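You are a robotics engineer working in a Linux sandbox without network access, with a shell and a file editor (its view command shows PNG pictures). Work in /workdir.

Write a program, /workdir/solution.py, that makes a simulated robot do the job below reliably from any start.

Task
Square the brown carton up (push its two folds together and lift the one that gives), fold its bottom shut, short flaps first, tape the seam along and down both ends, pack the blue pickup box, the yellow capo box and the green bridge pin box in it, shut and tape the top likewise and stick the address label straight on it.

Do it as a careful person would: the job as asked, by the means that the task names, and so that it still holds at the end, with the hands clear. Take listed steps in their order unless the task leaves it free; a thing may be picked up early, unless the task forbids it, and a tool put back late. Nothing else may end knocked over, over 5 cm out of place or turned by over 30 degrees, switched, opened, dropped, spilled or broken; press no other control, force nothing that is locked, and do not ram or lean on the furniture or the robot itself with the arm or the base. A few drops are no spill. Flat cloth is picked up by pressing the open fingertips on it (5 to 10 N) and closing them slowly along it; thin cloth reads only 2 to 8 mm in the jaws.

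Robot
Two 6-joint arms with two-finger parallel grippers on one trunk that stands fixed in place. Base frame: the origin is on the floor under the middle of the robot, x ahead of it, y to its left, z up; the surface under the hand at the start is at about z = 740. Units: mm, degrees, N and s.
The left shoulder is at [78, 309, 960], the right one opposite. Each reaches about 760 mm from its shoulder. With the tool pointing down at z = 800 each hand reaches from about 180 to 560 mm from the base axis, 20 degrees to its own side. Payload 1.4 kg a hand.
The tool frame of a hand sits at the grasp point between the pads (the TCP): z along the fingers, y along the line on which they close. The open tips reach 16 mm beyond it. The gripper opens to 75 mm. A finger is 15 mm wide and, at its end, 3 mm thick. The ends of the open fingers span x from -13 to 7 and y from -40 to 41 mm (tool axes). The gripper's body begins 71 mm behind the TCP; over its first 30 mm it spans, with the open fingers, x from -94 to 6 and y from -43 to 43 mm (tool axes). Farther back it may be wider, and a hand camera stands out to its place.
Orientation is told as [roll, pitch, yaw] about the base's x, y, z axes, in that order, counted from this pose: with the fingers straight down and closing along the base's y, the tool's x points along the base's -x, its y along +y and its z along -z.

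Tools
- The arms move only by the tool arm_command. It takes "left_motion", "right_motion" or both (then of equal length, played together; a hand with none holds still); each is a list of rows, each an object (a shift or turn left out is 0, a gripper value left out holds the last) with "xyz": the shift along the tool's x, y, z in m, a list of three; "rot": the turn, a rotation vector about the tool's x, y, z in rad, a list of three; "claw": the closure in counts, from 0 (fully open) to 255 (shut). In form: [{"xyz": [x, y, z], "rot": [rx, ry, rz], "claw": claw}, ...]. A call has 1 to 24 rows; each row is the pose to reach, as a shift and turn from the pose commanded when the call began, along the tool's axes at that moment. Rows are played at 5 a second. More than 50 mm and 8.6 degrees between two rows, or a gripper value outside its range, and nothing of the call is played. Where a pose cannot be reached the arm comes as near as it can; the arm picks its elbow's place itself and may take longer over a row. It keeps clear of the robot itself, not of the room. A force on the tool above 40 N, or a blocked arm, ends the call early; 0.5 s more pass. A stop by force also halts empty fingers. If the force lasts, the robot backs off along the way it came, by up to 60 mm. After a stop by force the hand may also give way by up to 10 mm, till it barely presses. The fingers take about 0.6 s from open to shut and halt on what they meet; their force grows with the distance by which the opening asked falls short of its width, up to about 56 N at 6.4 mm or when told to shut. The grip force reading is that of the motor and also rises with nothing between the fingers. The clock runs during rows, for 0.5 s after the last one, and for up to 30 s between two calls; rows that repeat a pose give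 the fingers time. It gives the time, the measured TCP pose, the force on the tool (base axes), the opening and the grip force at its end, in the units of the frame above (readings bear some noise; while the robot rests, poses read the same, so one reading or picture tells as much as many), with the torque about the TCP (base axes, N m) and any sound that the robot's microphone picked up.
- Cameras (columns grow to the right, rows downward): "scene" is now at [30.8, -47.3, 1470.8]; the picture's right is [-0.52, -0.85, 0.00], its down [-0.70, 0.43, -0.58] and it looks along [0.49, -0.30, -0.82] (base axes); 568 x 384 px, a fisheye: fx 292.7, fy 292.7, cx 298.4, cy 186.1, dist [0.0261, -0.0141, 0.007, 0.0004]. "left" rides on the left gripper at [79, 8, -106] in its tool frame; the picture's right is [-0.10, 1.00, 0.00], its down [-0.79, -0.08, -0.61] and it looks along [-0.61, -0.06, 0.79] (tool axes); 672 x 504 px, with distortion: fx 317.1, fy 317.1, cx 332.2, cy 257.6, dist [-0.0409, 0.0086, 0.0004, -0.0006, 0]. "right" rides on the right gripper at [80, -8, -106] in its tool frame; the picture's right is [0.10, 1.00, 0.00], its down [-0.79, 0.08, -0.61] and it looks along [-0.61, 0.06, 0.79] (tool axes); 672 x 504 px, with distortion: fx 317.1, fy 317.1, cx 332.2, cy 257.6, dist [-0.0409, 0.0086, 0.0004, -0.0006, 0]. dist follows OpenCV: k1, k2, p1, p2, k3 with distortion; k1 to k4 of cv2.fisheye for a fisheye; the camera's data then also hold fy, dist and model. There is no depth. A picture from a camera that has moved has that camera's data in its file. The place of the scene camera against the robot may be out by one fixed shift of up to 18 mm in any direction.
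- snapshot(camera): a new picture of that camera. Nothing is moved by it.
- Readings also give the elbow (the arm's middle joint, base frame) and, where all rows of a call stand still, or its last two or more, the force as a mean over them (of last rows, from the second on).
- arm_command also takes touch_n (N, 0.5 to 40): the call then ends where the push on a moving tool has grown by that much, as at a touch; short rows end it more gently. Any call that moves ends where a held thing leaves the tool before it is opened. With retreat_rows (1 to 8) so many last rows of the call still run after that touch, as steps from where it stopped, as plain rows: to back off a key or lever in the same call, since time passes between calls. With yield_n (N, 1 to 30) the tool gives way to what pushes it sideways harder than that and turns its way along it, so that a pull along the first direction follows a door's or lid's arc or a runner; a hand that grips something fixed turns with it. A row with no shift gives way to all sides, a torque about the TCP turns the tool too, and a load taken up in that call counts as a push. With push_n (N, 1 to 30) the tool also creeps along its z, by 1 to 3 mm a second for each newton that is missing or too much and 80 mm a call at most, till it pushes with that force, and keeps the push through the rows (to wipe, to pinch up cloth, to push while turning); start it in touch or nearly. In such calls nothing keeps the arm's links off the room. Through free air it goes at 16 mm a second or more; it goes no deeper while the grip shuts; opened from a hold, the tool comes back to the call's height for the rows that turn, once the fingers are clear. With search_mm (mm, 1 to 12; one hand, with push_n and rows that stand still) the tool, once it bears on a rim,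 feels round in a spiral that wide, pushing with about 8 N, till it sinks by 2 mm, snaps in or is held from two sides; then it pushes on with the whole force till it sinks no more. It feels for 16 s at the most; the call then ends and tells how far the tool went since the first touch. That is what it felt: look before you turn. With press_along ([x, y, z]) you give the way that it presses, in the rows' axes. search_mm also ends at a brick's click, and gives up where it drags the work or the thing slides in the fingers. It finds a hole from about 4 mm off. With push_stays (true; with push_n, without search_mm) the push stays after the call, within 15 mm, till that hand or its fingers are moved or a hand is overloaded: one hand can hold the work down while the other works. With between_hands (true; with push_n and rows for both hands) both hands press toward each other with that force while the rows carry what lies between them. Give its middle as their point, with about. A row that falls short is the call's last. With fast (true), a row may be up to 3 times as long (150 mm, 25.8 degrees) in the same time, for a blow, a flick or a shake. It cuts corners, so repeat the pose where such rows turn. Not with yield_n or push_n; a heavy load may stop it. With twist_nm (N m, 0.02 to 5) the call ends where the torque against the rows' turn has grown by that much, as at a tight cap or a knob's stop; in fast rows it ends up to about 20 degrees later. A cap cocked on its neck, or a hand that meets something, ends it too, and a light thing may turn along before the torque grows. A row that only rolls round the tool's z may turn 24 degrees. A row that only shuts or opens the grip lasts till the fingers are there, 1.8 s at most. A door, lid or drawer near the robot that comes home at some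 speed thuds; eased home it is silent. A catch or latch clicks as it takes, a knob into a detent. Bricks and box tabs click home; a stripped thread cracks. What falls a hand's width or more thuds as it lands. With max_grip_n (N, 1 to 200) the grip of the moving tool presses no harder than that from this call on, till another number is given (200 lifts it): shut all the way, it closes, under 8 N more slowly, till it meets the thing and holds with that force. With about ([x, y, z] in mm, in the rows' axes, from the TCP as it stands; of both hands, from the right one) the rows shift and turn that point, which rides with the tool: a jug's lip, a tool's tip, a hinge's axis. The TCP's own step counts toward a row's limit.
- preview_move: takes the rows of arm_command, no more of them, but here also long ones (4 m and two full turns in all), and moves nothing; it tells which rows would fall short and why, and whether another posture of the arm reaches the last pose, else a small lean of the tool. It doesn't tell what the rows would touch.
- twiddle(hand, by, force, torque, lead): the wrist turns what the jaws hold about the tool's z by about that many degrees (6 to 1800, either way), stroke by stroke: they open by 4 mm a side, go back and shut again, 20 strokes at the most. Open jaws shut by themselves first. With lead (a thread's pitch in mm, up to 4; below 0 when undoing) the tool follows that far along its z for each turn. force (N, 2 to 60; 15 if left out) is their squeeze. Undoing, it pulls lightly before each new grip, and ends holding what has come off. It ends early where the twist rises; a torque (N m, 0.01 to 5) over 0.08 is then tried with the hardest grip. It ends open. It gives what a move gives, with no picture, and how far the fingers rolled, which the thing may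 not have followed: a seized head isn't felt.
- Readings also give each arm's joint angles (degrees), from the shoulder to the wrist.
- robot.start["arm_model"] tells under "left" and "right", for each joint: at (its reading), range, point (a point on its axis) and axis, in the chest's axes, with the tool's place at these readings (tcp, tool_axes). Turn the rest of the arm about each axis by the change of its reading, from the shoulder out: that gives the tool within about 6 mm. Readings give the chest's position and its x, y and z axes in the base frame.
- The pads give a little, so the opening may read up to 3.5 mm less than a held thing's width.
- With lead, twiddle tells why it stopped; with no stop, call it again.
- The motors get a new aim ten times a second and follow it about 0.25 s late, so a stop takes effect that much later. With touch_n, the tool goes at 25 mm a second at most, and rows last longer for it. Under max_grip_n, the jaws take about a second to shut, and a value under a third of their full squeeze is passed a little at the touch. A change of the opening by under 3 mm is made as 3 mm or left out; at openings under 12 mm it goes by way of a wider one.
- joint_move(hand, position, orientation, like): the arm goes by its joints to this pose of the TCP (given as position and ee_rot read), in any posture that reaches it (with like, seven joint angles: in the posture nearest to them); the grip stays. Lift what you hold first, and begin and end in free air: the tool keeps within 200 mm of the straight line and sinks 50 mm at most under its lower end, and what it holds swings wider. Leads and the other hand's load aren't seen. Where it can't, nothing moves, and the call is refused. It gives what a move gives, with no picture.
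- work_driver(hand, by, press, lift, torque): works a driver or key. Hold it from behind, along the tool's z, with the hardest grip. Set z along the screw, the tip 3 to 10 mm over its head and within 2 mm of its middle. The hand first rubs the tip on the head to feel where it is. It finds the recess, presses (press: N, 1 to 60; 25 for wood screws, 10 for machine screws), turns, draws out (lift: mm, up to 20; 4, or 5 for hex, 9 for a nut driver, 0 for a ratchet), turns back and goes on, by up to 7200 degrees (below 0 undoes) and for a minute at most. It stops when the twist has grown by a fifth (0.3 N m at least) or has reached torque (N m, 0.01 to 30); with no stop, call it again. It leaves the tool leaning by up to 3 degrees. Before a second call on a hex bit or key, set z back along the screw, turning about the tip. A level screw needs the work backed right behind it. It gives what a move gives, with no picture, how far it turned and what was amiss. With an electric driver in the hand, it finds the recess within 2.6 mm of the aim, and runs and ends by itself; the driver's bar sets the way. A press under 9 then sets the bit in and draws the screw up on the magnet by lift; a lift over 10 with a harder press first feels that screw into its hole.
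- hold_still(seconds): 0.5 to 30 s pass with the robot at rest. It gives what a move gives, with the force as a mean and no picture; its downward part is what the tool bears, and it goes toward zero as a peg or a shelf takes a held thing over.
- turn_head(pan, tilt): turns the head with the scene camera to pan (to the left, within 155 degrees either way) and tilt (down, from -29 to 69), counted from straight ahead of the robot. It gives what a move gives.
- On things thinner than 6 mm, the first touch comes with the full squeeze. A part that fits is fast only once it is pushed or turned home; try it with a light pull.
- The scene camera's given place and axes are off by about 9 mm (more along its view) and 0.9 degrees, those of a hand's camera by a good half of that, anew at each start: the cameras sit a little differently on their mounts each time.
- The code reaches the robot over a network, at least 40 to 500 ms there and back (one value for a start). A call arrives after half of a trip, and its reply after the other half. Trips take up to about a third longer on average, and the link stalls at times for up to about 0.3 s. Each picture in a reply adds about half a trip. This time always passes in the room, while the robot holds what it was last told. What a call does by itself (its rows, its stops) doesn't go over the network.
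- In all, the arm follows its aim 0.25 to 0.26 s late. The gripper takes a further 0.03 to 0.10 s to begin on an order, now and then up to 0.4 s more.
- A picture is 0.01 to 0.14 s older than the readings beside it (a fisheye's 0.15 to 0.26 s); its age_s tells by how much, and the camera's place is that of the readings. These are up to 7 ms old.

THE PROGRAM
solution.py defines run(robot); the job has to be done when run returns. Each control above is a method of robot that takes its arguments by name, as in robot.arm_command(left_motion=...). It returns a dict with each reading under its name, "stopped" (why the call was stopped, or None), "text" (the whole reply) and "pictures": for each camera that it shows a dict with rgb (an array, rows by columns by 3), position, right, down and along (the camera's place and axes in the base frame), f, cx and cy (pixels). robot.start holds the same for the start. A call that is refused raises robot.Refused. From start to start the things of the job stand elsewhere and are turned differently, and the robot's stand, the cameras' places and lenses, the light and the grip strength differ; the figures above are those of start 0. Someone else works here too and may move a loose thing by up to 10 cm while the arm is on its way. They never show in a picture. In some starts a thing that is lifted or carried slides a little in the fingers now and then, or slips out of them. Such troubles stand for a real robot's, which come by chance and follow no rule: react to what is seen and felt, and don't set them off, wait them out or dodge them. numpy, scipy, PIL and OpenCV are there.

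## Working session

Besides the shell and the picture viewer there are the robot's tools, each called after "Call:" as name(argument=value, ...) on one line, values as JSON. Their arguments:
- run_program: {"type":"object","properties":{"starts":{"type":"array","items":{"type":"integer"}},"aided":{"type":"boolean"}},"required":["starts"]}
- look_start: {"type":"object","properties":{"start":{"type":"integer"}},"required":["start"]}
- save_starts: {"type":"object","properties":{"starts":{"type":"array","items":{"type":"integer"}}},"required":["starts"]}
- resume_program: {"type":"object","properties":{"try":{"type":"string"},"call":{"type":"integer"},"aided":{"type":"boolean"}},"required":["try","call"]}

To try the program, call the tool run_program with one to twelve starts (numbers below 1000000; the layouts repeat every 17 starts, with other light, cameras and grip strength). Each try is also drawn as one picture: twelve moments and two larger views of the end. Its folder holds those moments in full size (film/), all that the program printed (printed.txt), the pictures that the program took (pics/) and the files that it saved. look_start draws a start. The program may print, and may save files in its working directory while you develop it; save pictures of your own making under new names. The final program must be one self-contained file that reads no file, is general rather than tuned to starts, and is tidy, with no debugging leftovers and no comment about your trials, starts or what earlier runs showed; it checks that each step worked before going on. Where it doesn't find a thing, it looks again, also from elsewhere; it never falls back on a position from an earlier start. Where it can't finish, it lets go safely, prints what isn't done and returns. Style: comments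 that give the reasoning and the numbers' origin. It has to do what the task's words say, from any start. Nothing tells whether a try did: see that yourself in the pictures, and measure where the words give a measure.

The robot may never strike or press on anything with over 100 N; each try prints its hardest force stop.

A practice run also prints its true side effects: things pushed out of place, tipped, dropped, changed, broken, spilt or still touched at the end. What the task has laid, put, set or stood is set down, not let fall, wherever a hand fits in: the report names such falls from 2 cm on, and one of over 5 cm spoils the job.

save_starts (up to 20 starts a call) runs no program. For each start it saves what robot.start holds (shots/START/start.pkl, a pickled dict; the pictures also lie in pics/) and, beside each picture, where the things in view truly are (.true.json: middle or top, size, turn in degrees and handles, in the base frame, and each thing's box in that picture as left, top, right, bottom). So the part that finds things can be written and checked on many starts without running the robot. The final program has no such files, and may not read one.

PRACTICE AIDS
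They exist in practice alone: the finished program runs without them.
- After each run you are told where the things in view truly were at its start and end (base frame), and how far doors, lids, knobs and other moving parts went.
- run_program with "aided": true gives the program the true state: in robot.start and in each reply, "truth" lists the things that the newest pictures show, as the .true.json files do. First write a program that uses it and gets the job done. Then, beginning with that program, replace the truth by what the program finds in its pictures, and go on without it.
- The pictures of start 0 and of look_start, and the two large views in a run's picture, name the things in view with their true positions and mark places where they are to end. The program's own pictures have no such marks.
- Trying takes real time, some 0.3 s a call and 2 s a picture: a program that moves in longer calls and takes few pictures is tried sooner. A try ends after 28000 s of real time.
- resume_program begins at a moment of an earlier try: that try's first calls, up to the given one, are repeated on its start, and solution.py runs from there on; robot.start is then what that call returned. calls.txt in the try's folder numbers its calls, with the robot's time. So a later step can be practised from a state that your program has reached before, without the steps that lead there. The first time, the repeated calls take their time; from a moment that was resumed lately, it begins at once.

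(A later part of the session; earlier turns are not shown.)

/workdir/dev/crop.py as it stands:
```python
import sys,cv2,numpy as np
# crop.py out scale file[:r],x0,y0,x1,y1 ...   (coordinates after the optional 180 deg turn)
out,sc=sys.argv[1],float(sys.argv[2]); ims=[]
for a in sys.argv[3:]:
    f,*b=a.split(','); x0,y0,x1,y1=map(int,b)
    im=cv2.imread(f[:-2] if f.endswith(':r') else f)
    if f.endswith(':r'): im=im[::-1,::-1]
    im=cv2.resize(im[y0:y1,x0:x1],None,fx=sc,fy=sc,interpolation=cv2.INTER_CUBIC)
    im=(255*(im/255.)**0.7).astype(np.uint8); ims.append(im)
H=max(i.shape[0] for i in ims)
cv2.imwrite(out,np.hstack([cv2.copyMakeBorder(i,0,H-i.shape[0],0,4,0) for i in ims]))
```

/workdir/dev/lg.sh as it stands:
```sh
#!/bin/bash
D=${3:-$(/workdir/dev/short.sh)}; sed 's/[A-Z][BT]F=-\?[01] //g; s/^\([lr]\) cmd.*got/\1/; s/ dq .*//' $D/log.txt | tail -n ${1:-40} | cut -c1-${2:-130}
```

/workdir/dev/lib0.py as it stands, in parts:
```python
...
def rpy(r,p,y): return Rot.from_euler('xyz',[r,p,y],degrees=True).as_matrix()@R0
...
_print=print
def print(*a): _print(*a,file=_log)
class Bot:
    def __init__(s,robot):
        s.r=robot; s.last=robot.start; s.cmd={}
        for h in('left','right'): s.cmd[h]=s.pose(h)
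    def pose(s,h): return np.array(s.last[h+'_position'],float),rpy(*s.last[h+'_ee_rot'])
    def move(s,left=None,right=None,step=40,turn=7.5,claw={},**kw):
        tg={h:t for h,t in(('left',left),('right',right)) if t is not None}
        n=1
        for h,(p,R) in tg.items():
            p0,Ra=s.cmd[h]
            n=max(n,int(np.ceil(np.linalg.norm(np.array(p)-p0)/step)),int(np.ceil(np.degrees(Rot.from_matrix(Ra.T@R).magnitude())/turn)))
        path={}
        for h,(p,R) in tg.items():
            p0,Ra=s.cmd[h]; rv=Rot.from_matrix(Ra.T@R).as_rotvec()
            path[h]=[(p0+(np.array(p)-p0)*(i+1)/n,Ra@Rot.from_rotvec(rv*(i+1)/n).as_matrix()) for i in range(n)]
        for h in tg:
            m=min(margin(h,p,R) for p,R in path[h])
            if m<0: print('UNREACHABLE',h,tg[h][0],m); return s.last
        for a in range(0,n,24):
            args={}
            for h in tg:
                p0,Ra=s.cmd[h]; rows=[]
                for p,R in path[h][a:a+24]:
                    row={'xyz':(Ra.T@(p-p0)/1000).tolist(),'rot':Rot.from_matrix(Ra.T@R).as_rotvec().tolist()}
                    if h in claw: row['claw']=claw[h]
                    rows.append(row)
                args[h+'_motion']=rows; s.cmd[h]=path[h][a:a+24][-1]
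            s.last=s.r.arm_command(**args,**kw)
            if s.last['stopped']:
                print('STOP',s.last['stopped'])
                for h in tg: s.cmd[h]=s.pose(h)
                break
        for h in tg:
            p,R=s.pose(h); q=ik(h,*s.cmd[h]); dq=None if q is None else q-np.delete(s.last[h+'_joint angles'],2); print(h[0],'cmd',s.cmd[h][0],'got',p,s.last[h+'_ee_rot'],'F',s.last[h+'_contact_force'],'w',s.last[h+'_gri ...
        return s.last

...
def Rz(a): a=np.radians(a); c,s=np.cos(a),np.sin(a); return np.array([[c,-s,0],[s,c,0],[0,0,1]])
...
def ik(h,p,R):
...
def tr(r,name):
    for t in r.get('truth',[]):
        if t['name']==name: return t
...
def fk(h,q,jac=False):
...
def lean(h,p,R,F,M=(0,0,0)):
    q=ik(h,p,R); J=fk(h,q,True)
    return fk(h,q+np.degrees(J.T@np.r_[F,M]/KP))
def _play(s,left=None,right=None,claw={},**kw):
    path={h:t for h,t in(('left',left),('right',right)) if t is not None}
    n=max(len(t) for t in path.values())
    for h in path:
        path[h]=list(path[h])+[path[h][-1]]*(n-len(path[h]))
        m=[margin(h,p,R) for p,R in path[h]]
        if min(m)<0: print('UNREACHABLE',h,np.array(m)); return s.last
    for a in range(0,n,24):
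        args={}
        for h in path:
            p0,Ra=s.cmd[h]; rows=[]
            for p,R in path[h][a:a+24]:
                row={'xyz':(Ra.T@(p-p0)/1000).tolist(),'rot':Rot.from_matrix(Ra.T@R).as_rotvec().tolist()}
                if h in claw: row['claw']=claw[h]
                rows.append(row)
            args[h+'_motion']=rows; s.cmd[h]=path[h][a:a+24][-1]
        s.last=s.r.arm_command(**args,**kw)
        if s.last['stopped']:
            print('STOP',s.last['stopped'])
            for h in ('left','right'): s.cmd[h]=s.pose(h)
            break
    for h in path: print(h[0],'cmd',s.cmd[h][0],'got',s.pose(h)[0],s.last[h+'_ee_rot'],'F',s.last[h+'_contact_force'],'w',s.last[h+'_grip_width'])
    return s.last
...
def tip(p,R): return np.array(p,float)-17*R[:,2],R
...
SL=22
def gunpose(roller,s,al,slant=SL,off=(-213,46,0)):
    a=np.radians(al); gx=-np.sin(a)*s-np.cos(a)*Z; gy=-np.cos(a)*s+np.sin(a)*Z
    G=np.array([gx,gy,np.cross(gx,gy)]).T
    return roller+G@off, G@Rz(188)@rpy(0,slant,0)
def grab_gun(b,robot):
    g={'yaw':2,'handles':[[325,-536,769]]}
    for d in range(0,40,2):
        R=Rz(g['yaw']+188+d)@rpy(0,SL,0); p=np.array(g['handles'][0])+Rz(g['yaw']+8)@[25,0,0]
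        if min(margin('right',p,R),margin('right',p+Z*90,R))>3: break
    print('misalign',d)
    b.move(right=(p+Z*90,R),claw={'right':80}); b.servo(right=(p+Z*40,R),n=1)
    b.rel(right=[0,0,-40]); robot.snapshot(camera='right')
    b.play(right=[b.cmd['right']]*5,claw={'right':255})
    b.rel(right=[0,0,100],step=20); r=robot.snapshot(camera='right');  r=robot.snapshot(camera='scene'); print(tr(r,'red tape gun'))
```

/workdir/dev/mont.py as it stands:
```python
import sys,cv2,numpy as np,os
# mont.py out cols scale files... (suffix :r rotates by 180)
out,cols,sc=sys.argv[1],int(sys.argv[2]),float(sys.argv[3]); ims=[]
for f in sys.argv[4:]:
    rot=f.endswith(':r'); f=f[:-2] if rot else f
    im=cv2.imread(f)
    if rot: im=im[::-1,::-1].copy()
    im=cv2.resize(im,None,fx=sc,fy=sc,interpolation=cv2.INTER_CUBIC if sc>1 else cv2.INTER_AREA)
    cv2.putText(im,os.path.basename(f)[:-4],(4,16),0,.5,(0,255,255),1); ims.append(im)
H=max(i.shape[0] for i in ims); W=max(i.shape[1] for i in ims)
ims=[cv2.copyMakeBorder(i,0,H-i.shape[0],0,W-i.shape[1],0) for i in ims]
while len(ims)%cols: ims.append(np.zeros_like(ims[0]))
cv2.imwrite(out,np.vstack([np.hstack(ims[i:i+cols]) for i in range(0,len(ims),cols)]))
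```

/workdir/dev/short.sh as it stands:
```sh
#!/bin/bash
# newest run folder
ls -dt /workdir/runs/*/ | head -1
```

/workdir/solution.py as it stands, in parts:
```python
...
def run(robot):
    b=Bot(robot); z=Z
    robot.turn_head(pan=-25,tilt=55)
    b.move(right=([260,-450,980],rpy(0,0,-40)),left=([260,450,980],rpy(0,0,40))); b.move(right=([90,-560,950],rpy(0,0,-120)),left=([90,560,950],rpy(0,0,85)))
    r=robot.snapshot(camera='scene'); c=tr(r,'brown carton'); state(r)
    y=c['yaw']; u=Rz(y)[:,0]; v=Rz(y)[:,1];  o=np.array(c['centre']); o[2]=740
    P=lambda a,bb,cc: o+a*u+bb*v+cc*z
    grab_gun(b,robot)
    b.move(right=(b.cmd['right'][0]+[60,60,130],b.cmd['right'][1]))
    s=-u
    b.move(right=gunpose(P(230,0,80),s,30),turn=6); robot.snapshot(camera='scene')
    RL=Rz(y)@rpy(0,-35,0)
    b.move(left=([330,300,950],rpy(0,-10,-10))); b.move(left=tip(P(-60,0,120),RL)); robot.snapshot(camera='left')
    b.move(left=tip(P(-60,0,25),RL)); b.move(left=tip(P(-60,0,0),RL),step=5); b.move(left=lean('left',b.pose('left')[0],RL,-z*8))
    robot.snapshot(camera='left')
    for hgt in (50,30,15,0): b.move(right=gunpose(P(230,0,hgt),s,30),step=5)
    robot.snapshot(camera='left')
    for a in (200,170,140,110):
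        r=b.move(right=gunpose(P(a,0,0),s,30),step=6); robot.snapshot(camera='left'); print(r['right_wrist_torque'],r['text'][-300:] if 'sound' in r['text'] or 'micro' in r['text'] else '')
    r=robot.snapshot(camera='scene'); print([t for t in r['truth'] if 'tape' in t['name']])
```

```bash
cd /workdir; cat >> dev/lib0.py <<'E'
def jseg(h,a,b,step=42,turn=7.5):
    qa,qb=ik(h,*a),ik(h,*b)
    for n in range(1,99):
        ps=[fk(h,qa+(qb-qa)*i/n) for i in range(n+1)]
        if all(np.linalg.norm(p[0]-q[0])<step and np.degrees(Rot.from_matrix(p[1].T@q[1]).magnitude())<turn for p,q in zip(ps,ps[1:])): return ps[1:]
def _jmove(s,claw={},**tg):
    return s.play(claw=claw,**{h:jseg(h,s.cmd[h],t) for h,t in tg.items()})
Bot.jmove=_jmove
def stow(b):
    b.jmove(right=([90,-560,950],rpy(0,0,-120)),left=([90,560,950],rpy(0,0,85)))
E
sed -i "s/g={'yaw':2,'handles':\[\[325,-536,769\]\]}/g={'yaw':2,'handles':[[327,-545.5,769]]}/; s/off=(-213,46,0)/off=(-213,37,0)/" dev/lib0.py
sed -n '/^def run/,$p' solution.py > tmp/run.py; python3 - <<'E'
s=open('/workdir/tmp/run.py').read()
s=s.replace("    b.move(right=(b.cmd['right'][0]+[60,60,130],b.cmd['right'][1]))\n","    b.jmove(right=([400,-400,1050],Rz(-80)@rpy(0,0,0)))\n    b.jmove(right=gunpose(P(230,0,150),-u,30))\n")
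s=s.replace("b.move(left=([330,300,950],rpy(0,-10,-10))); b.move(left=tip(P(-60,0,120),RL))","b.jmove(left=tip(P(-60,0,180),RL))")
open('/workdir/solution.py','w').write(open('/workdir/dev/lib0.py').read()+s)
E
cat > tmp/t.py <<'E'
exec(open('dev/lib0.py').read())
R=Rz(2+188+4)@rpy(0,SL,0); a=(np.array([350,-540,869.]),R); b=(np.array([400,-400,1050.]),Rz(-80)@rpy(0,0,0)); c=gunpose(np.array([400,-387,890.]),np.array([0,1.,0]),30)
for x in(a,b,c): _print(ik('right',*x))
for p,R in jseg('right',a,b)+jseg('right',b,c):
    G=R@(Rz(188)@rpy(0,SL,0)).T; _print(p,p-G@[-213,37,0])
E
python3 tmp/t.py | awk 'NR<4||NR%3==0'
```

```text
[-54.4  17.6 117.6  36.3  69.6 113.2]
[-22.4  27.8  53.4  98.8  90.   57.6]
[ 14.1 -30.3 131.6   8.  116.7 -31.2]
[ 383.8 -520.1  905.9] [ 592.2 -464.9  890.6]
[ 406.  -489.2  947.2] [ 583.3 -370.4  913.1]
[ 413.7 -451.7  991. ] [ 538.6 -283.7  937.1]
[ 405.9 -412.6 1035.4] [ 462.8 -216.8  963.5]
[ 405.2 -390.5 1049.9] [ 402.6 -196.   955.5]
[ 412.2 -377.  1051.3] [ 367.3 -207.7  924.6]
[ 417.8 -363.7 1055.3] [ 348.3 -236.6  894.8]
[ 420.9 -350.3 1062.1] [ 346.9 -275.3  873.4]
[ 419.9 -336.8 1071.5] [ 359.7 -316.6  864.9]
[ 413.2 -323.8 1082.4] [ 380.  -354.7  871. ]
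[ 400.  -312.5 1093. ] [ 400. -387.  890.]
```

Call:
run_program(starts=[11], aided=true)

```text
start 11: the program ran to its end; ended at 55 s after 38 calls; force stops 0; side effects: order carton left is still touched; order gun is still touched; picture: runs/023_start11/film.png
truly, at the start (base frame, mm): brown carton middle [386.0, -157.0, 742.0], turned -86.0 degrees; blue pickup box middle [261.0, 81.0, 758.0], turned 111.0 degrees; brown carton inside top [342.0, -160.0, 818.0], turned -86.0 degrees; yellow capo box middle [411.0, 72.0, 754.0], turned 136.0 degrees; green bridge pin box middle [453.0, 190.0, 753.0], turned 128.0 degrees; address label middle [584.0, 97.0, 815.0], turned -85.0 degrees; knurled brass nut middle [256.0, 400.0, 756.0], turned -90.0 degrees; chrome dome knob middle [310.0, 410.0, 749.0], turned -90.0 degrees; knurled brass nut middle [256.0, 350.0, 756.0], turned -90.0 degrees; new potentiometer middle [363.0, 417.0, 758.0], turned -90.0 degrees; chrome dome knob middle [310.0, 350.0, 749.0], turned -90.0 degrees; nut rail middle [256.0, 350.0, 747.0], turned -90.0 degrees; brown carton left bottom flap middle [299.0, -128.0, 748.0], turned to 0.0 degrees (shut 90.0, open 0.0); brown carton front bottom flap middle [298.0, -163.0, 742.0], turned to 0.0 degrees (shut 90.0, open 0.0); new potentiometer middle [363.0, 349.0, 758.0], turned -90.0 degrees; knurled brass nut middle [256.0, 300.0, 756.0], turned -90.0 degrees
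truly, at the end (base frame, mm): brown carton middle [385.0, -156.0, 742.0], turned -87.0 degrees; blue pickup box middle [261.0, 81.0, 758.0], turned 111.0 degrees; brown carton inside top [341.0, -159.0, 818.0], turned -87.0 degrees; yellow capo box middle [411.0, 72.0, 754.0], turned 136.0 degrees; green bridge pin box middle [453.0, 190.0, 753.0], turned 128.0 degrees; address label middle [584.0, 97.0, 815.0], turned -85.0 degrees; brown carton left wall middle [383.0, -121.0, 748.0], turned to 2.0 degrees (shut 90.0, open 0.0); brown carton left top flap middle [468.0, -116.0, 748.0], turned to 0.0 degrees (shut 90.0, open 0.0); red tape gun middle [388.0, -261.0, 902.0], turned -91.0 degrees; brown carton left bottom flap middle [299.0, -126.0, 748.0], turned to 0.0 degrees (shut 90.0, open 0.0); brown carton front top flap middle [474.0, -151.0, 742.0], turned to 0.0 degrees (shut 90.0, open 0.0); brown carton front bottom flap middle [297.0, -162.0, 742.0], turned to 0.1 degrees (shut 90.0, open 0.0); brown carton back wall middle [394.0, -306.0, 751.0], turned to 178.0 degrees (shut 90.0, open 0.0); brown carton back top flap middle [483.0, -301.0, 751.0], turned to 0.0 degrees (shut 90.0, open 0.0); brown carton back bottom flap middle [306.0, -311.0, 751.0], turned to 0.0 degrees (shut 90.0, open 0.0); label feeder middle [610.0, 99.0, 777.0], turned -85.0 degrees
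truly, parts that move: brown carton left bottom flap turns from 90 (shut) to 0 (open) degrees: 0 at the start, 0 to 0 on the way, 0 at the end; brown carton front bottom flap turns from 90 (shut) to 0 (open) degrees: 0 at the start, 0 to 0.1 on the way, 0.1 at the end; brown carton back bottom flap turns from 90 (shut) to 0 (open) degrees: 0 at the start, 0 to 0 on the way, 0 at the end; brown carton back wall turns from 90 (shut) to 0 (open) degrees: 178 at the start, 178 to 178 on the way, 178 at the end; brown carton back top flap turns from 90 (shut) to 0 (open) degrees: 0 at the start, 0 to 0 on the way, 0 at the end; brown carton right bottom flap turns from 90 (shut) to 0 (open) degrees: -0 at the start, -0 to -0 on the way, -0 at the end; brown carton right wall turns from 90 (shut) to 0 (open) degrees: 2 at the start, 2 to 2 on the way, 2 at the end; brown carton front top flap turns from 90 (shut) to 0 (open) degrees: 0 at the start, 0 to 0 on the way, 0 at the end
```

```bash
cd /workdir; dev/lg.sh 31 220; ls $(dev/short.sh)/pics/*.png | xargs -n1 basename | tr '\n' ' '
```

```text
r [  88.8 -555.8  949.4] [-0.2, 0.1, -119.4] F [-0.5, 1.7, 0.6] w 75.2
    None C[386.0, -157.0, 742.0] y-86.0 t0
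misalign 4
r [ 349.6 -544.9  864.7] [1.0, 21.6, -165.5] F [0.4, 0.2, 0.8] w 51.2
r [ 351.5 -547.1  813.6] [1.1, 21.7, -165.5] F [-0.7, -1.0, 1.1] w 51.2
r [ 350.3 -540.9  808.4] [-0.1, 22.0, -165.9] F [0.8, 0.7, -0.1] w 51.2
r [ 351.2 -541.2  770.3] [0.1, 22.2, -166.0] F [-0.1, 0.1, 2.7] w 51.2
r [ 352.8 -543.9  770.6] [0.6, 22.4, -166.5] F [-1.8, -0.9, 1.8] w 21.6
r [ 340.5 -529.9  842.8] [-3.1, 18.1, -167.6] F [-0.8, 0.3, -5.3] w 21.6
{'name': 'red tape gun', 'centre': [399.0, -488.0, 837.0], 'size': [307.0, 125.0, 58.0], 'yaw': 15.0, 'tilt': 6, 'foot_top_z': [792.0, 881.0], 'handles': [[314.0, -529.0, 843.0]]}
UNREACHABLE right [  8.5  12.8  17.1  21.4  25.8  23.2  18.3  13.5   8.6   3.8  -1.1  -5.9
 -10.8]
r [ 391.4 -309.  1065. ] [-55.8, -45.4, 55.3] F [-0.1, -0.5, -3.1] w 21.6
r [ 387.7 -306.5  996.9] [-56.4, -45.5, 55.9] F [0.1, -0.2, -2.5] w 21.6
l [380.4 -83.  938.4] [0.2, -34.3, -85.4] F [0.0, 0.2, 0.7] w 75.2
l [385.6 -90.5 789.9] [0.9, -35.1, -85.9] F [0.0, -1.3, 1.1] w 75.2
l [384.4 -90.7 770.4] [0.7, -35.4, -86.0] F [-0.9, 2.1, 4.2] w 75.2
l [383.3 -90.3 769.5] [0.2, -35.1, -85.9] F [1.6, -0.9, 5.1] w 74.8
r [ 386.9 -307.9  969.1] [-56.6, -45.6, 55.9] F [-0.8, 0.5, -2.9] w 21.6
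r [ 389.5 -308.5  956.1] [-58.2, -46.4, 56.7] F [-0.2, 0.0, -2.4] w 21.6
r [ 395.6 -309.9  953.8] [-62.3, -46.9, 59.4] F [-1.0, -0.3, -0.2] w 21.6
r [ 393.1 -315.4  936.4] [-62.8, -44.7, 59.0] F [-0.6, -0.7, -0.4] w 21.6
r [ 381.  -300.9  925.1] [-62.4, -39.7, 56.9] F [-0.9, -4.1, -2.3] w 21.6
[-0.41, -0.03, 0.11] 
r [ 384.3 -267.5  936.6] [-65.1, -41.2, 59.2] F [-0.9, -0.7, 1.5] w 21.6
[-0.47, 0.12, -0.05] 
r [ 387.3 -229.9  942.6] [-65.4, -44.7, 60.9] F [-1.3, -1.4, -0.6] w 21.6
[-0.23, -0.04, -0.01] 
r [ 386.7 -198.5  941.6] [-65.2, -44.8, 61.0] F [-1.1, -1.8, 0.1] w 21.6
[-0.22, -0.01, -0.02] 
[{'name': 'red tape gun', 'centre': [388.0, -261.0, 902.0], 'size': [307.0, 125.0, 58.0], 'yaw': -91.0, 'tilt': 87, 'foot_top_z': [747.0, 1058.0], 'handles': [[387.0, -183.0, 958.0]]}]
000_left.png 000_right.png 000_scene.png 005_scene.png 011_right.png 014_right.png 015_scene.png 020_scene.png 024_left.png 029_left.png 035_left.png 037_left.png 040_left.png 042_left.png 044_left.png 045_scene.png 
```

```bash
cd /workdir; P=runs/023_start11/pics; python3 dev/mont.py tmp/a.png 2 1 $P/024_left.png:r $P/035_left.png:r $P/040_left.png:r $P/045_scene.png
```

```text
(no output)
```

View /workdir/tmp/a.png

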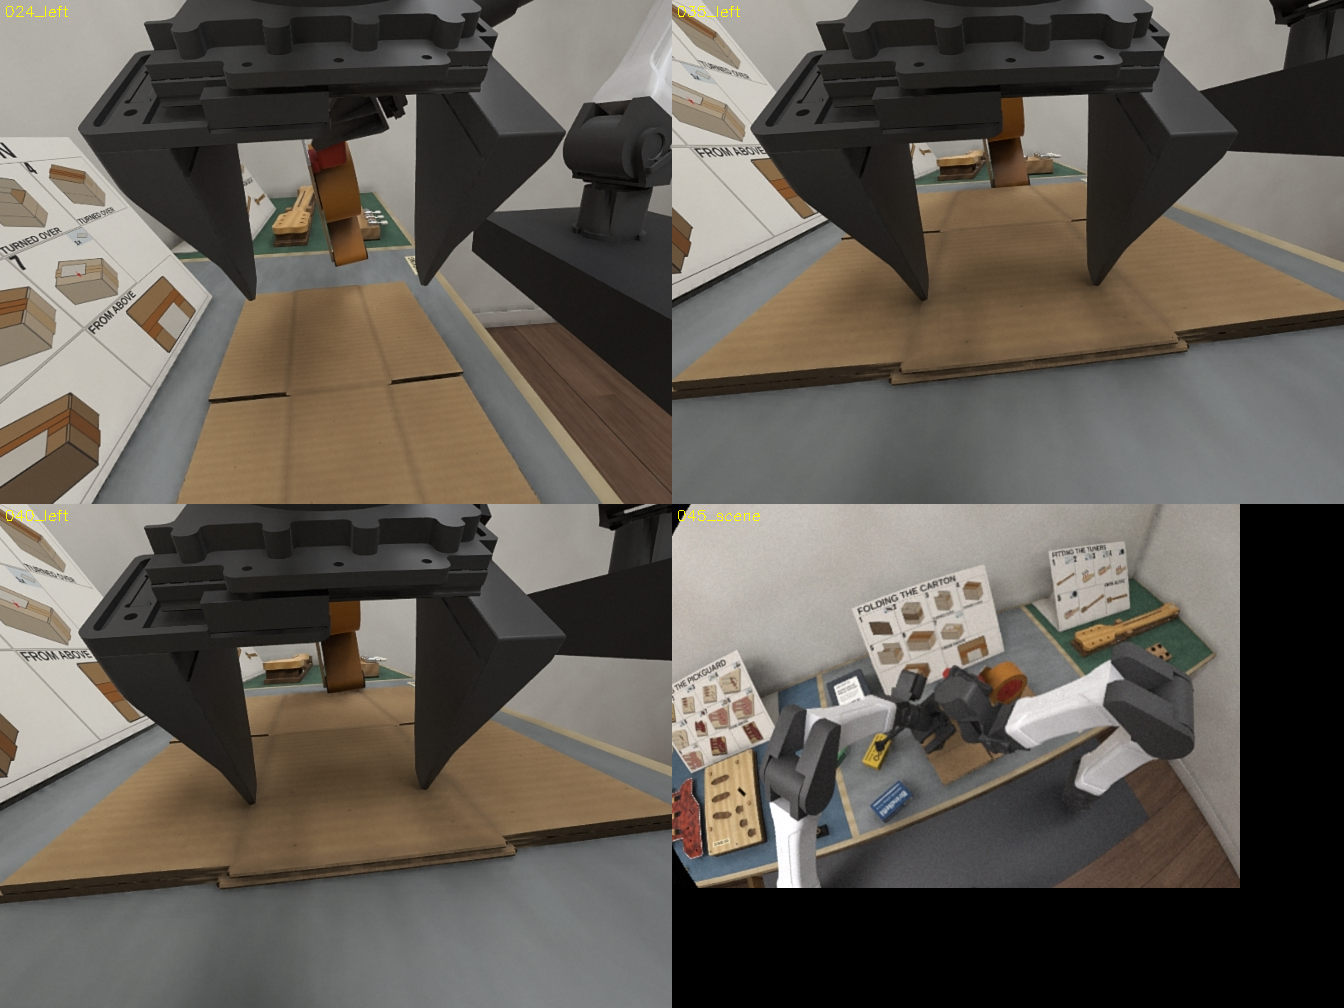

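```bash
cd /workdir; tail -4 runs/023_start11/calls.txt; python3 - <<'E'
s=open('dev/lib0.py').read()
s=s.replace("""        for h in('left','right'): s.cmd[h]=s.pose(h)
    def pose""","""        for h in('left','right'): s.cmd[h]=s.pose(h)
        s.hist={}
        import glob
        if s.last['clock']>0:
            for f in sorted(glob.glob('/workdir/runs/*/cmd.pkl')):
                d=pickle.load(open(f,'rb'))
                if s.key() in d: s.cmd=d[s.key()]; print('cmd restored',f)
    def key(s): return (s.last['clock'],*s.last['left_position'],*s.last['right_position'])
    def save(s): s.hist[s.key()]=dict(s.cmd); pickle.dump(s.hist,open('cmd.pkl','wb'))
    def pose""")
s=s.replace("        for h in tg:\n            p,R=s.pose(h); q=","        s.save()\n        for h in tg:\n            p,R=s.pose(h); q=")
s=s.replace("    for h in path: print(h[0],'cmd'","    s.save()\n    for h in path: print(h[0],'cmd'")
s=s.replace("                for h in tg: s.cmd[h]=s.pose(h)","                for h in ('left','right'): s.cmd[h]=s.pose(h)")
open('dev/lib0.py','w').write(s)
E
cat dev/lib0.py > solution.py; cat >> solution.py <<'E'
def run(robot):
    b=Bot(robot); z=Z
    y=-86; u=Rz(y)[:,0]; v=Rz(y)[:,1];  o=np.array([386,-157,740.]); s=-u
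    P=lambda a,bb,cc: o+a*u+bb*v+cc*z
    b.cmd['right']=gunpose(P(110,0,0),s,30)
    RL=Rz(y)@rpy(0,-35,0); b.cmd['left']=lean('left',b.pose('left')[0],RL,-z*8)
    def snap(): robot.snapshot(camera='left'); robot.snapshot(camera='scene')
    def go(a,h,al,step=8):
        r=b.move(right=gunpose(P(a,0,h),s,al),step=step,turn=3); print(a,h,al,r['right_wrist_torque'],r['text'].split('\n')[-1][-200:]); return r
    go(110,0,10); go(110,0,0); snap()
    go(110,40,0); snap(); go(110,80,0); snap()
    r=go(110,80,-25); snap(); print(r['text'])
    r=robot.snapshot(camera='scene'); print([t for t in r['truth'] if 'tape' in t['name']])
E
```

```text
35 52.3 s snapshot
36 54.3 s arm_command
37 54.5 s snapshot
38 54.9 s snapshot
```

Call:
resume_program(try="023_start11", call=36, aided=true)

```text
start 11: the program ran to its end; ended at 69 s after 14 calls; force stops 0; side effects: order carton left is still touched; order gun is still touched; picture: runs/024_start11/film.png
truly, at the start (base frame, mm): brown carton middle [386.0, -157.0, 742.0], turned -86.0 degrees; blue pickup box middle [261.0, 81.0, 758.0], turned 111.0 degrees; brown carton inside top [342.0, -160.0, 818.0], turned -86.0 degrees; yellow capo box middle [411.0, 72.0, 754.0], turned 136.0 degrees; green bridge pin box middle [453.0, 190.0, 753.0], turned 128.0 degrees; address label middle [584.0, 97.0, 815.0], turned -85.0 degrees; knurled brass nut middle [256.0, 400.0, 756.0], turned -90.0 degrees; chrome dome knob middle [310.0, 410.0, 749.0], turned -90.0 degrees; knurled brass nut middle [256.0, 350.0, 756.0], turned -90.0 degrees; new potentiometer middle [363.0, 417.0, 758.0], turned -90.0 degrees; chrome dome knob middle [310.0, 350.0, 749.0], turned -90.0 degrees; nut rail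 middle [256.0, 350.0, 747.0], turned -90.0 degrees; brown carton left bottom flap middle [299.0, -128.0, 748.0], turned to 0.0 degrees (shut 90.0, open 0.0); brown carton front bottom flap middle [298.0, -163.0, 742.0], turned to 0.0 degrees (shut 90.0, open 0.0); new potentiometer middle [363.0, 349.0, 758.0], turned -90.0 degrees; knurled brass nut middle [256.0, 300.0, 756.0], turned -90.0 degrees
truly, at the end (base frame, mm): brown carton middle [385.0, -156.0, 742.0], turned -87.0 degrees; blue pickup box middle [261.0, 81.0, 758.0], turned 111.0 degrees; brown carton inside top [341.0, -159.0, 818.0], turned -87.0 degrees; yellow capo box middle [411.0, 72.0, 754.0], turned 136.0 degrees; green bridge pin box middle [453.0, 190.0, 753.0], turned 128.0 degrees; address label middle [584.0, 97.0, 815.0], turned -85.0 degrees; brown carton left wall middle [383.0, -121.0, 748.0], turned to 2.0 degrees (shut 90.0, open 0.0); brown carton left top flap middle [468.0, -116.0, 748.0], turned to 0.0 degrees (shut 90.0, open 0.0); red tape gun middle [377.0, -379.0, 895.0], turned 117.0 degrees; brown carton left bottom flap middle [299.0, -126.0, 748.0], turned to 0.0 degrees (shut 90.0, open 0.0); brown carton front top flap middle [474.0, -151.0, 742.0], turned to 0.0 degrees (shut 90.0, open 0.0); brown carton front bottom flap middle [297.0, -162.0, 742.0], turned to 0.1 degrees (shut 90.0, open 0.0); brown carton back wall middle [394.0, -306.0, 751.0], turned to 178.0 degrees (shut 90.0, open 0.0); brown carton back bottom flap middle [306.0, -311.0, 751.0], turned to 0.0 degrees (shut 90.0, open 0.0); brown carton back top flap middle [483.0, -301.0, 751.0], turned to 0.0 degrees (shut 90.0, open 0.0); label feeder middle [610.0, 99.0, 777.0], turned -85.0 degrees
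truly, parts that move: brown carton left bottom flap turns from 90 (shut) to 0 (open) degrees: 0 at the start, 0 to 0 on the way, 0 at the end; brown carton front bottom flap turns from 90 (shut) to 0 (open) degrees: 0 at the start, 0 to 0.1 on the way, 0.1 at the end; brown carton back bottom flap turns from 90 (shut) to 0 (open) degrees: 0 at the start, 0 to 0 on the way, 0 at the end; brown carton back wall turns from 90 (shut) to 0 (open) degrees: 178 at the start, 178 to 178 on the way, 178 at the end; brown carton back top flap turns from 90 (shut) to 0 (open) degrees: 0 at the start, 0 to 0 on the way, 0 at the end; brown carton front top flap turns from 90 (shut) to 0 (open) degrees: 0 at the start, 0 to 0 on the way, 0 at the end; brown carton left wall turns from 90 (shut) to 0 (open) degrees: 2 at the start, 2 to 2 on the way, 2 at the end; brown carton left top flap turns from 90 (shut) to 0 (open) degrees: 0 at the start, 0 to 0 on the way, 0 at the end
```

```bash
cd /workdir; dev/lg.sh 31 260; P=$(dev/short.sh)pics; python3 dev/mont.py tmp/a.png 2 1 $(ls $P/*left.png | grep -v 000_ | sed 's/$/:r/')
```

```text
110 0 10 [-0.24, 0.3, -0.08] head pan, tilt: [-24.9, 54.9]
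r [ 409.8 -306.8  982.6] [-32.7, -71.0, 33.7] F [0.0, -0.1, 5.3] w 21.6
110 0 0 [-0.07, 0.34, -0.03] head pan, tilt: [-24.9, 54.9]
r [ 393.1 -303.4  983.6] [-19.2, -65.7, 21.5] F [0.6, -0.6, -2.8] w 21.6
110 40 0 [0.13, -0.09, -0.03] head pan, tilt: [-24.9, 54.9]
r [ 383.4 -303.   998. ] [-14.2, -60.6, 17.5] F [0.2, 1.1, -5.8] w 21.6
110 80 0 [0.12, -0.13, 0.02] head pan, tilt: [-24.9, 54.9]
r [ 388.5 -385.7  971.1] [36.1, -57.3, -30.1] F [-1.0, 0.6, -4.1] w 21.6
110 80 -25 [-0.1, -0.02, 0.0] head pan, tilt: [-24.9, 54.9]
clock: 67.5
left_position: [383.1, -89.2, 769.0]
left_ee_rot: [0.0, -34.9, -86.0]
left_contact_force: [-0.1, 1.1, 8.2]
left_wrist_torque: [-0.05, 0.07, 0.0]
left_grip_width: 74.8
left_grip_force: 0.0
left_joint angles: [46.0, 47.8, 0.0, 90.2, 13.9, 68.4, -34.5]
left_elbow: [210.0, 145.0, 1137.1]
right_position: [388.5, -385.7, 971.1]
right_ee_rot: [36.1, -57.3, -30.1]
right_contact_force: [-1.0, 0.6, -4.1]
right_wrist_torque: [-0.1, -0.02, 0.0]
right_grip_width: 21.6
right_grip_force: 51.6
right_joint angles: [-31.8, -17.5, 0.0, 142.2, -1.3, 52.5, -1.2]
right_elbow: [9.0, -269.1, 1212.0]
right joints allow a turn about the tool's z of: [120.0, -120.0]
chest position: [0.1, -0.0, 960.1]
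chest axes: [[1.0, 0.0, 0.0], [0.0, 1.0, 0.0], [0.0, 0.0, 1.0]]
head pan, tilt: [-24.9, 54.9]
[{'name': 'red tape gun', 'centre': [377.0, -379.0, 895.0], 'size': [307.0, 125.0, 58.0], 'yaw': 117.0, 'tilt': 82, 'foot_top_z': [727.0, 1063.0], 'handles': [[392.0, -391.0, 988.0]]}]
```

View /workdir/tmp/a.png

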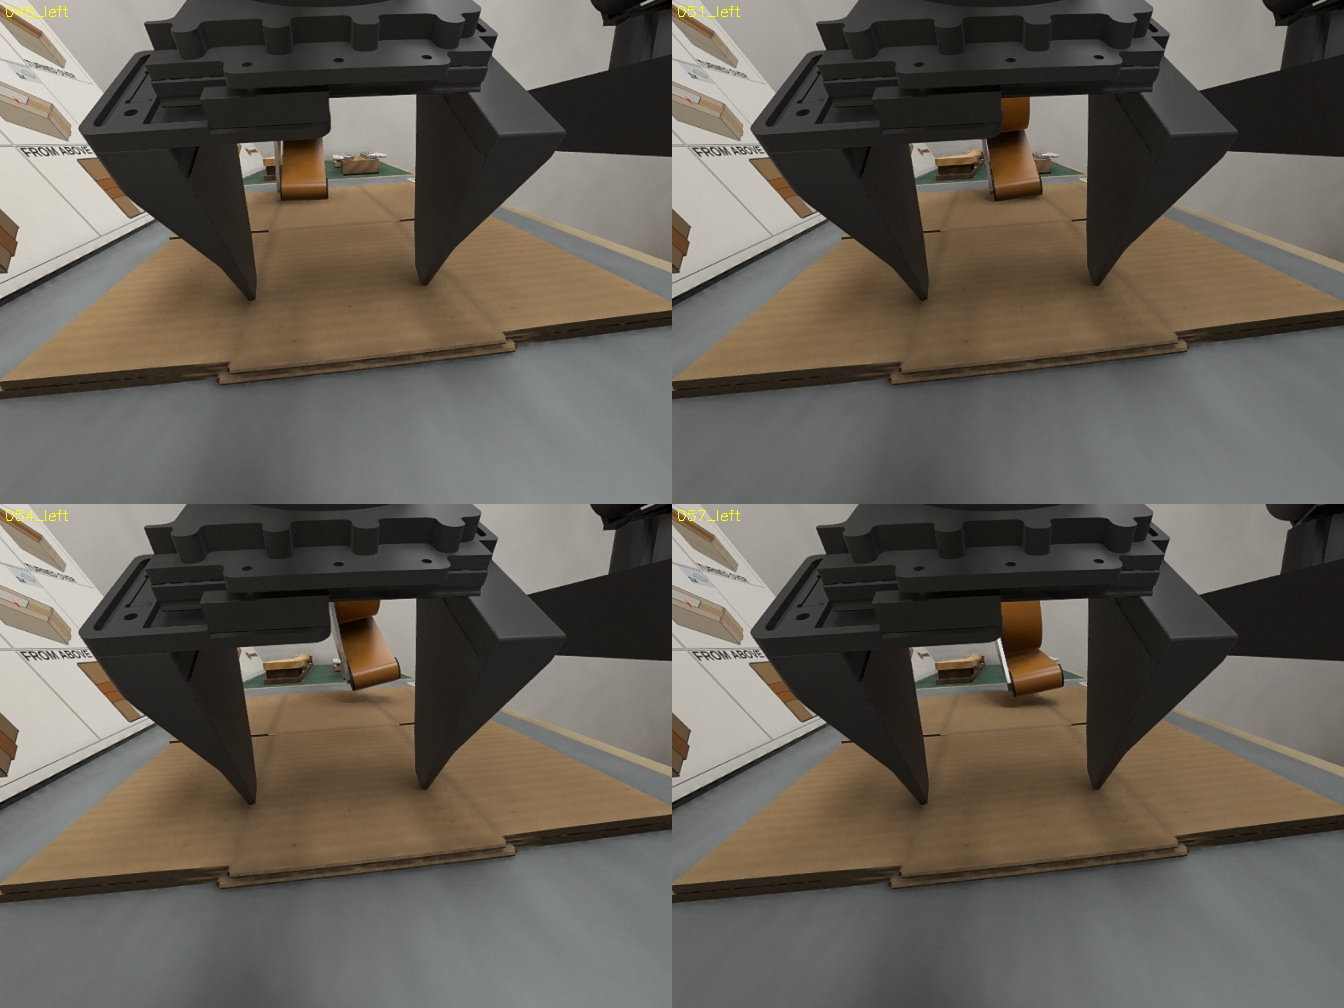

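```bash
cd /workdir; cat >> dev/lib0.py <<'E'
HG=Rz(188)@rpy(0,SL,0)
def guncmd(roller,s,al,F=(0,0,0),HG=HG,off=np.array([-213,37,0.])):
    a=np.radians(al); gx=-np.sin(a)*s-np.cos(a)*Z; gy=-np.cos(a)*s+np.sin(a)*Z
    G=np.array([gx,gy,np.cross(gx,gy)]).T
    p=roller+G@off; R=G@HG; W=np.array([0,0,4.2]); F=np.array(F,float)
    return lean('right',p,R,F+W,np.cross(G@[80,25,0],W)/1000+np.cross(roller-p,F)/1000)
def gunnow(b,r=None):
    p,R=b.pose('right'); G=R@HG.T; o='roller',p-G@[-213,37,0],'gz',G[:,2]*100,'al',round(np.degrees(np.arctan2(-G[1,0],-G[2,0])),1)
    g=tr(r or b.last,'red tape gun')
    if g: o+=('true-read: handle',np.array(g['handles'][0])-(p+G@[-25,-3.5,0]),'centre',np.array(g['centre'])-(p+G@[68.4,14.8,0]))
    print(*o)
E
cat dev/lib0.py > solution.py; cat >> solution.py <<'E'
def run(robot):
    b=Bot(robot); z=Z
    y=-86; u=Rz(y)[:,0]; v=Rz(y)[:,1];  o=np.array([386,-157,740.]); s=-u
    P=lambda a,bb,cc: o+a*u+bb*v+cc*z
    def snap(): robot.snapshot(camera='left'); robot.snapshot(camera='scene')
    def go(a,h,al,F=0,T=0,step=8):
        r=b.move(right=guncmd(P(a,0,h),s,al,-z*F+s*T),step=step,turn=3); print('go',a,h,al,F); gunnow(b); return r
    go(200,70,30,step=25); snap(); go(200,70,30)
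    go(200,22,30); go(200,22,30,4); go(200,22,30,8); snap()
    for a in (170,140,110,80): go(a,22,30,8)
    snap(); go(80,22,30,0); go(80,70,30); snap()
E
```

```text
(no output)
```

```bash
cd /workdir; tail -4 runs/024_start11/calls.txt
```

```text
47 67.5 s arm_command
48 67.7 s snapshot
49 68.0 s snapshot
50 68.4 s snapshot
```

Call:
resume_program(try="024_start11", call=47, aided=true)

```text
start 11: the program ran to its end; ended at 91 s after 19 calls; force stops 0; side effects: order carton left is still touched; order gun is still touched; picture: runs/025_start11/film.png
truly, at the start (base frame, mm): brown carton middle [386.0, -157.0, 742.0], turned -86.0 degrees; blue pickup box middle [261.0, 81.0, 758.0], turned 111.0 degrees; brown carton inside top [342.0, -160.0, 818.0], turned -86.0 degrees; yellow capo box middle [411.0, 72.0, 754.0], turned 136.0 degrees; green bridge pin box middle [453.0, 190.0, 753.0], turned 128.0 degrees; address label middle [584.0, 97.0, 815.0], turned -85.0 degrees; knurled brass nut middle [256.0, 400.0, 756.0], turned -90.0 degrees; chrome dome knob middle [310.0, 410.0, 749.0], turned -90.0 degrees; knurled brass nut middle [256.0, 350.0, 756.0], turned -90.0 degrees; new potentiometer middle [363.0, 417.0, 758.0], turned -90.0 degrees; chrome dome knob middle [310.0, 350.0, 749.0], turned -90.0 degrees; nut rail middle [256.0, 350.0, 747.0], turned -90.0 degrees; brown carton left bottom flap middle [299.0, -128.0, 748.0], turned to 0.0 degrees (shut 90.0, open 0.0); brown carton front bottom flap middle [298.0, -163.0, 742.0], turned to 0.0 degrees (shut 90.0, open 0.0); new potentiometer middle [363.0, 349.0, 758.0], turned -90.0 degrees; knurled brass nut middle [256.0, 300.0, 756.0], turned -90.0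 degrees
truly, at the end (base frame, mm): brown carton middle [385.0, -156.0, 742.0], turned -87.0 degrees; blue pickup box middle [261.0, 81.0, 758.0], turned 111.0 degrees; brown carton inside top [341.0, -159.0, 818.0], turned -87.0 degrees; yellow capo box middle [411.0, 72.0, 754.0], turned 136.0 degrees; green bridge pin box middle [453.0, 190.0, 753.0], turned 128.0 degrees; address label middle [584.0, 97.0, 815.0], turned -85.0 degrees; brown carton left wall middle [383.0, -121.0, 748.0], turned to 2.0 degrees (shut 90.0, open 0.0); brown carton left top flap middle [468.0, -116.0, 748.0], turned to 0.0 degrees (shut 90.0, open 0.0); red tape gun middle [401.0, -225.0, 984.0], turned -83.0 degrees; brown carton left bottom flap middle [299.0, -126.0, 748.0], turned to 0.0 degrees (shut 90.0, open 0.0); brown carton front top flap middle [474.0, -151.0, 742.0], turned to 0.0 degrees (shut 90.0, open 0.0); brown carton front bottom flap middle [297.0, -162.0, 742.0], turned to 0.0 degrees (shut 90.0, open 0.0); brown carton back wall middle [394.0, -306.0, 751.0], turned to 178.0 degrees (shut 90.0, open 0.0); brown carton back top flap middle [483.0, -301.0, 751.0], turned to 0.0 degrees (shut 90.0, open 0.0); brown carton back bottom flap middle [306.0, -311.0, 751.0], turned to 0.0 degrees (shut 90.0, open 0.0); label feeder middle [610.0, 99.0, 777.0], turned -85.0 degrees
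truly, parts that move: brown carton left bottom flap turns from 90 (shut) to 0 (open) degrees: 0 at the start, 0 to 0 on the way, 0 at the end; brown carton front bottom flap turns from 90 (shut) to 0 (open) degrees: 0 at the start, 0 to 0.1 on the way, 0 at the end; brown carton left wall turns from 90 (shut) to 0 (open) degrees: 2 at the start, 2 to 2 on the way, 2 at the end; brown carton left top flap turns from 90 (shut) to 0 (open) degrees: 0 at the start, 0 to 0 on the way, 0 at the end; brown carton front top flap turns from 90 (shut) to 0 (open) degrees: 0 at the start, 0 to 0 on the way, 0 at the end; brown carton back wall turns from 90 (shut) to 0 (open) degrees: 178 at the start, 178 to 178 on the way, 178 at the end; brown carton back top flap turns from 90 (shut) to 0 (open) degrees: 0 at the start, 0 to 0 on the way, 0 at the end; brown carton back bottom flap turns from 90 (shut) to 0 (open) degrees: 0 at the start, 0 to 0 on the way, 0 at the end
```

```bash
cd /workdir; dev/lg.sh 40 160; P=$(dev/short.sh)pics; python3 dev/crop.py tmp/a.png 1.6 $(ls $P/*left.png | grep -v 000_ | sed 's/$/:r,240,80,440,280/')
```

```text
r [ 403.2 -284.6 1039.9] [-72.2, -49.0, 67.4] F [0.2, -0.2, -3.9] w 21.6
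go 200 70 30 0
roller [ 429.3 -360.2  839. ] gz [-99.2  -8.5  -9.7] al 30.5 true-read: handle [ 0.   1.  -7.5] centre [ -4.2 -10.2   4. ]
r [ 403.1 -284.6 1039.7] [-72.1, -49.0, 67.4] F [0.5, -0.5, -3.8] w 21.6
go 200 70 30 0
roller [ 429.1 -360.1  838.8] gz [-99.2  -8.6  -9.6] al 30.5 true-read: handle [ 0.1  1.  -7.3] centre [ -4.1 -10.2   4.2]
r [ 407.1 -285.2  991.5] [-72.0, -48.9, 67.0] F [0.5, -0.1, -3.4] w 21.6
go 200 22 30 0
roller [ 432.3 -361.   790.6] gz [-99.2  -8.1  -9.4] al 30.6 true-read: handle [ 0.   2.6 -8.1] centre [-3.8 -8.5  3.4]
r [ 401.9 -283.5  971.9] [-67.1, -47.7, 64.3] F [1.0, 0.7, -3.2] w 21.6
go 200 22 30 4
roller [ 416.2 -358.1  769.5] gz [-99.5  -9.7  -3.4] al 30.1 true-read: handle [ 0.3  2.  -6.7] centre [-3.3 -9.6  4.6]
r [ 394.8 -284.7  952. ] [-62.0, -46.0, 60.7] F [0.8, 0.0, -1.0] w 21.6
go 200 22 30 8
roller [ 395.5 -358.9  749. ] gz [-99.5  -9.9   3.3] al 29.9 true-read: handle [ 0.1  2.2 -5.9] centre [-2.8 -9.5  5.9]
r [ 390.  -259.5  948.9] [-62.5, -45.1, 61.5] F [-0.6, -0.9, -3.8] w 21.6
go 170 22 30 8
roller [ 390.8 -337.1  747.1] gz [-99.4 -10.6   3.7] al 30.8 true-read: handle [ 1.  -0.3 -5.6] centre [ -2.2 -11.8   7.2]
r [ 388.8 -226.   948.8] [-62.7, -45.7, 62.6] F [-0.4, -0.9, -4.1] w 21.6
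go 140 22 30 8
roller [ 392.3 -301.9  746.4] gz [-99.2 -12.3   2.9] al 30.4 true-read: handle [ 0.6 -0.6 -4.6] centre [ -1.2 -12.8   7.7]
r [ 388.9 -195.3  948.3] [-63.0, -46.0, 63.1] F [0.1, -0.3, -5.0] w 21.6
go 110 22 30 8
roller [ 394.  -270.6  745.7] gz [-99.1 -12.8   2.3] al 30.2 true-read: handle [ 0.7 -0.2 -5.1] centre [ -0.8 -12.7   8.3]
r [ 389.5 -164.2  953.2] [-63.9, -46.7, 64.2] F [-0.4, -1.3, -5.2] w 21.6
go 80 22 30 8
roller [ 398.2 -238.2  750.3] gz [-99.1 -13.6   0.7] al 29.8 true-read: handle [ 1.5 -1.2 -4.1] centre [ -0.5 -13.2   8.6]
r [ 395.5 -166.6  977.3] [-71.0, -47.3, 66.9] F [0.0, -1.4, -5.0] w 21.6
go 80 22 30 0
roller [ 417.2 -246.4  777.6] gz [-99.3  -9.4  -7.1] al 31.7 true-read: handle [ 1.4 -0.4 -4.6] centre [ -1.6 -12.1   7.7]
r [ 394.1 -165.2 1026.8] [-71.8, -48.1, 67.3] F [0.9, -1.3, -4.6] w 21.6
go 80 70 30 0
roller [ 418.4 -243.2  826.7] gz [-99.2  -9.   -8.5] al 31.2 true-read: handle [ 1.  -0.6 -5.2] centre [ -1.8 -12.    7.6]
```

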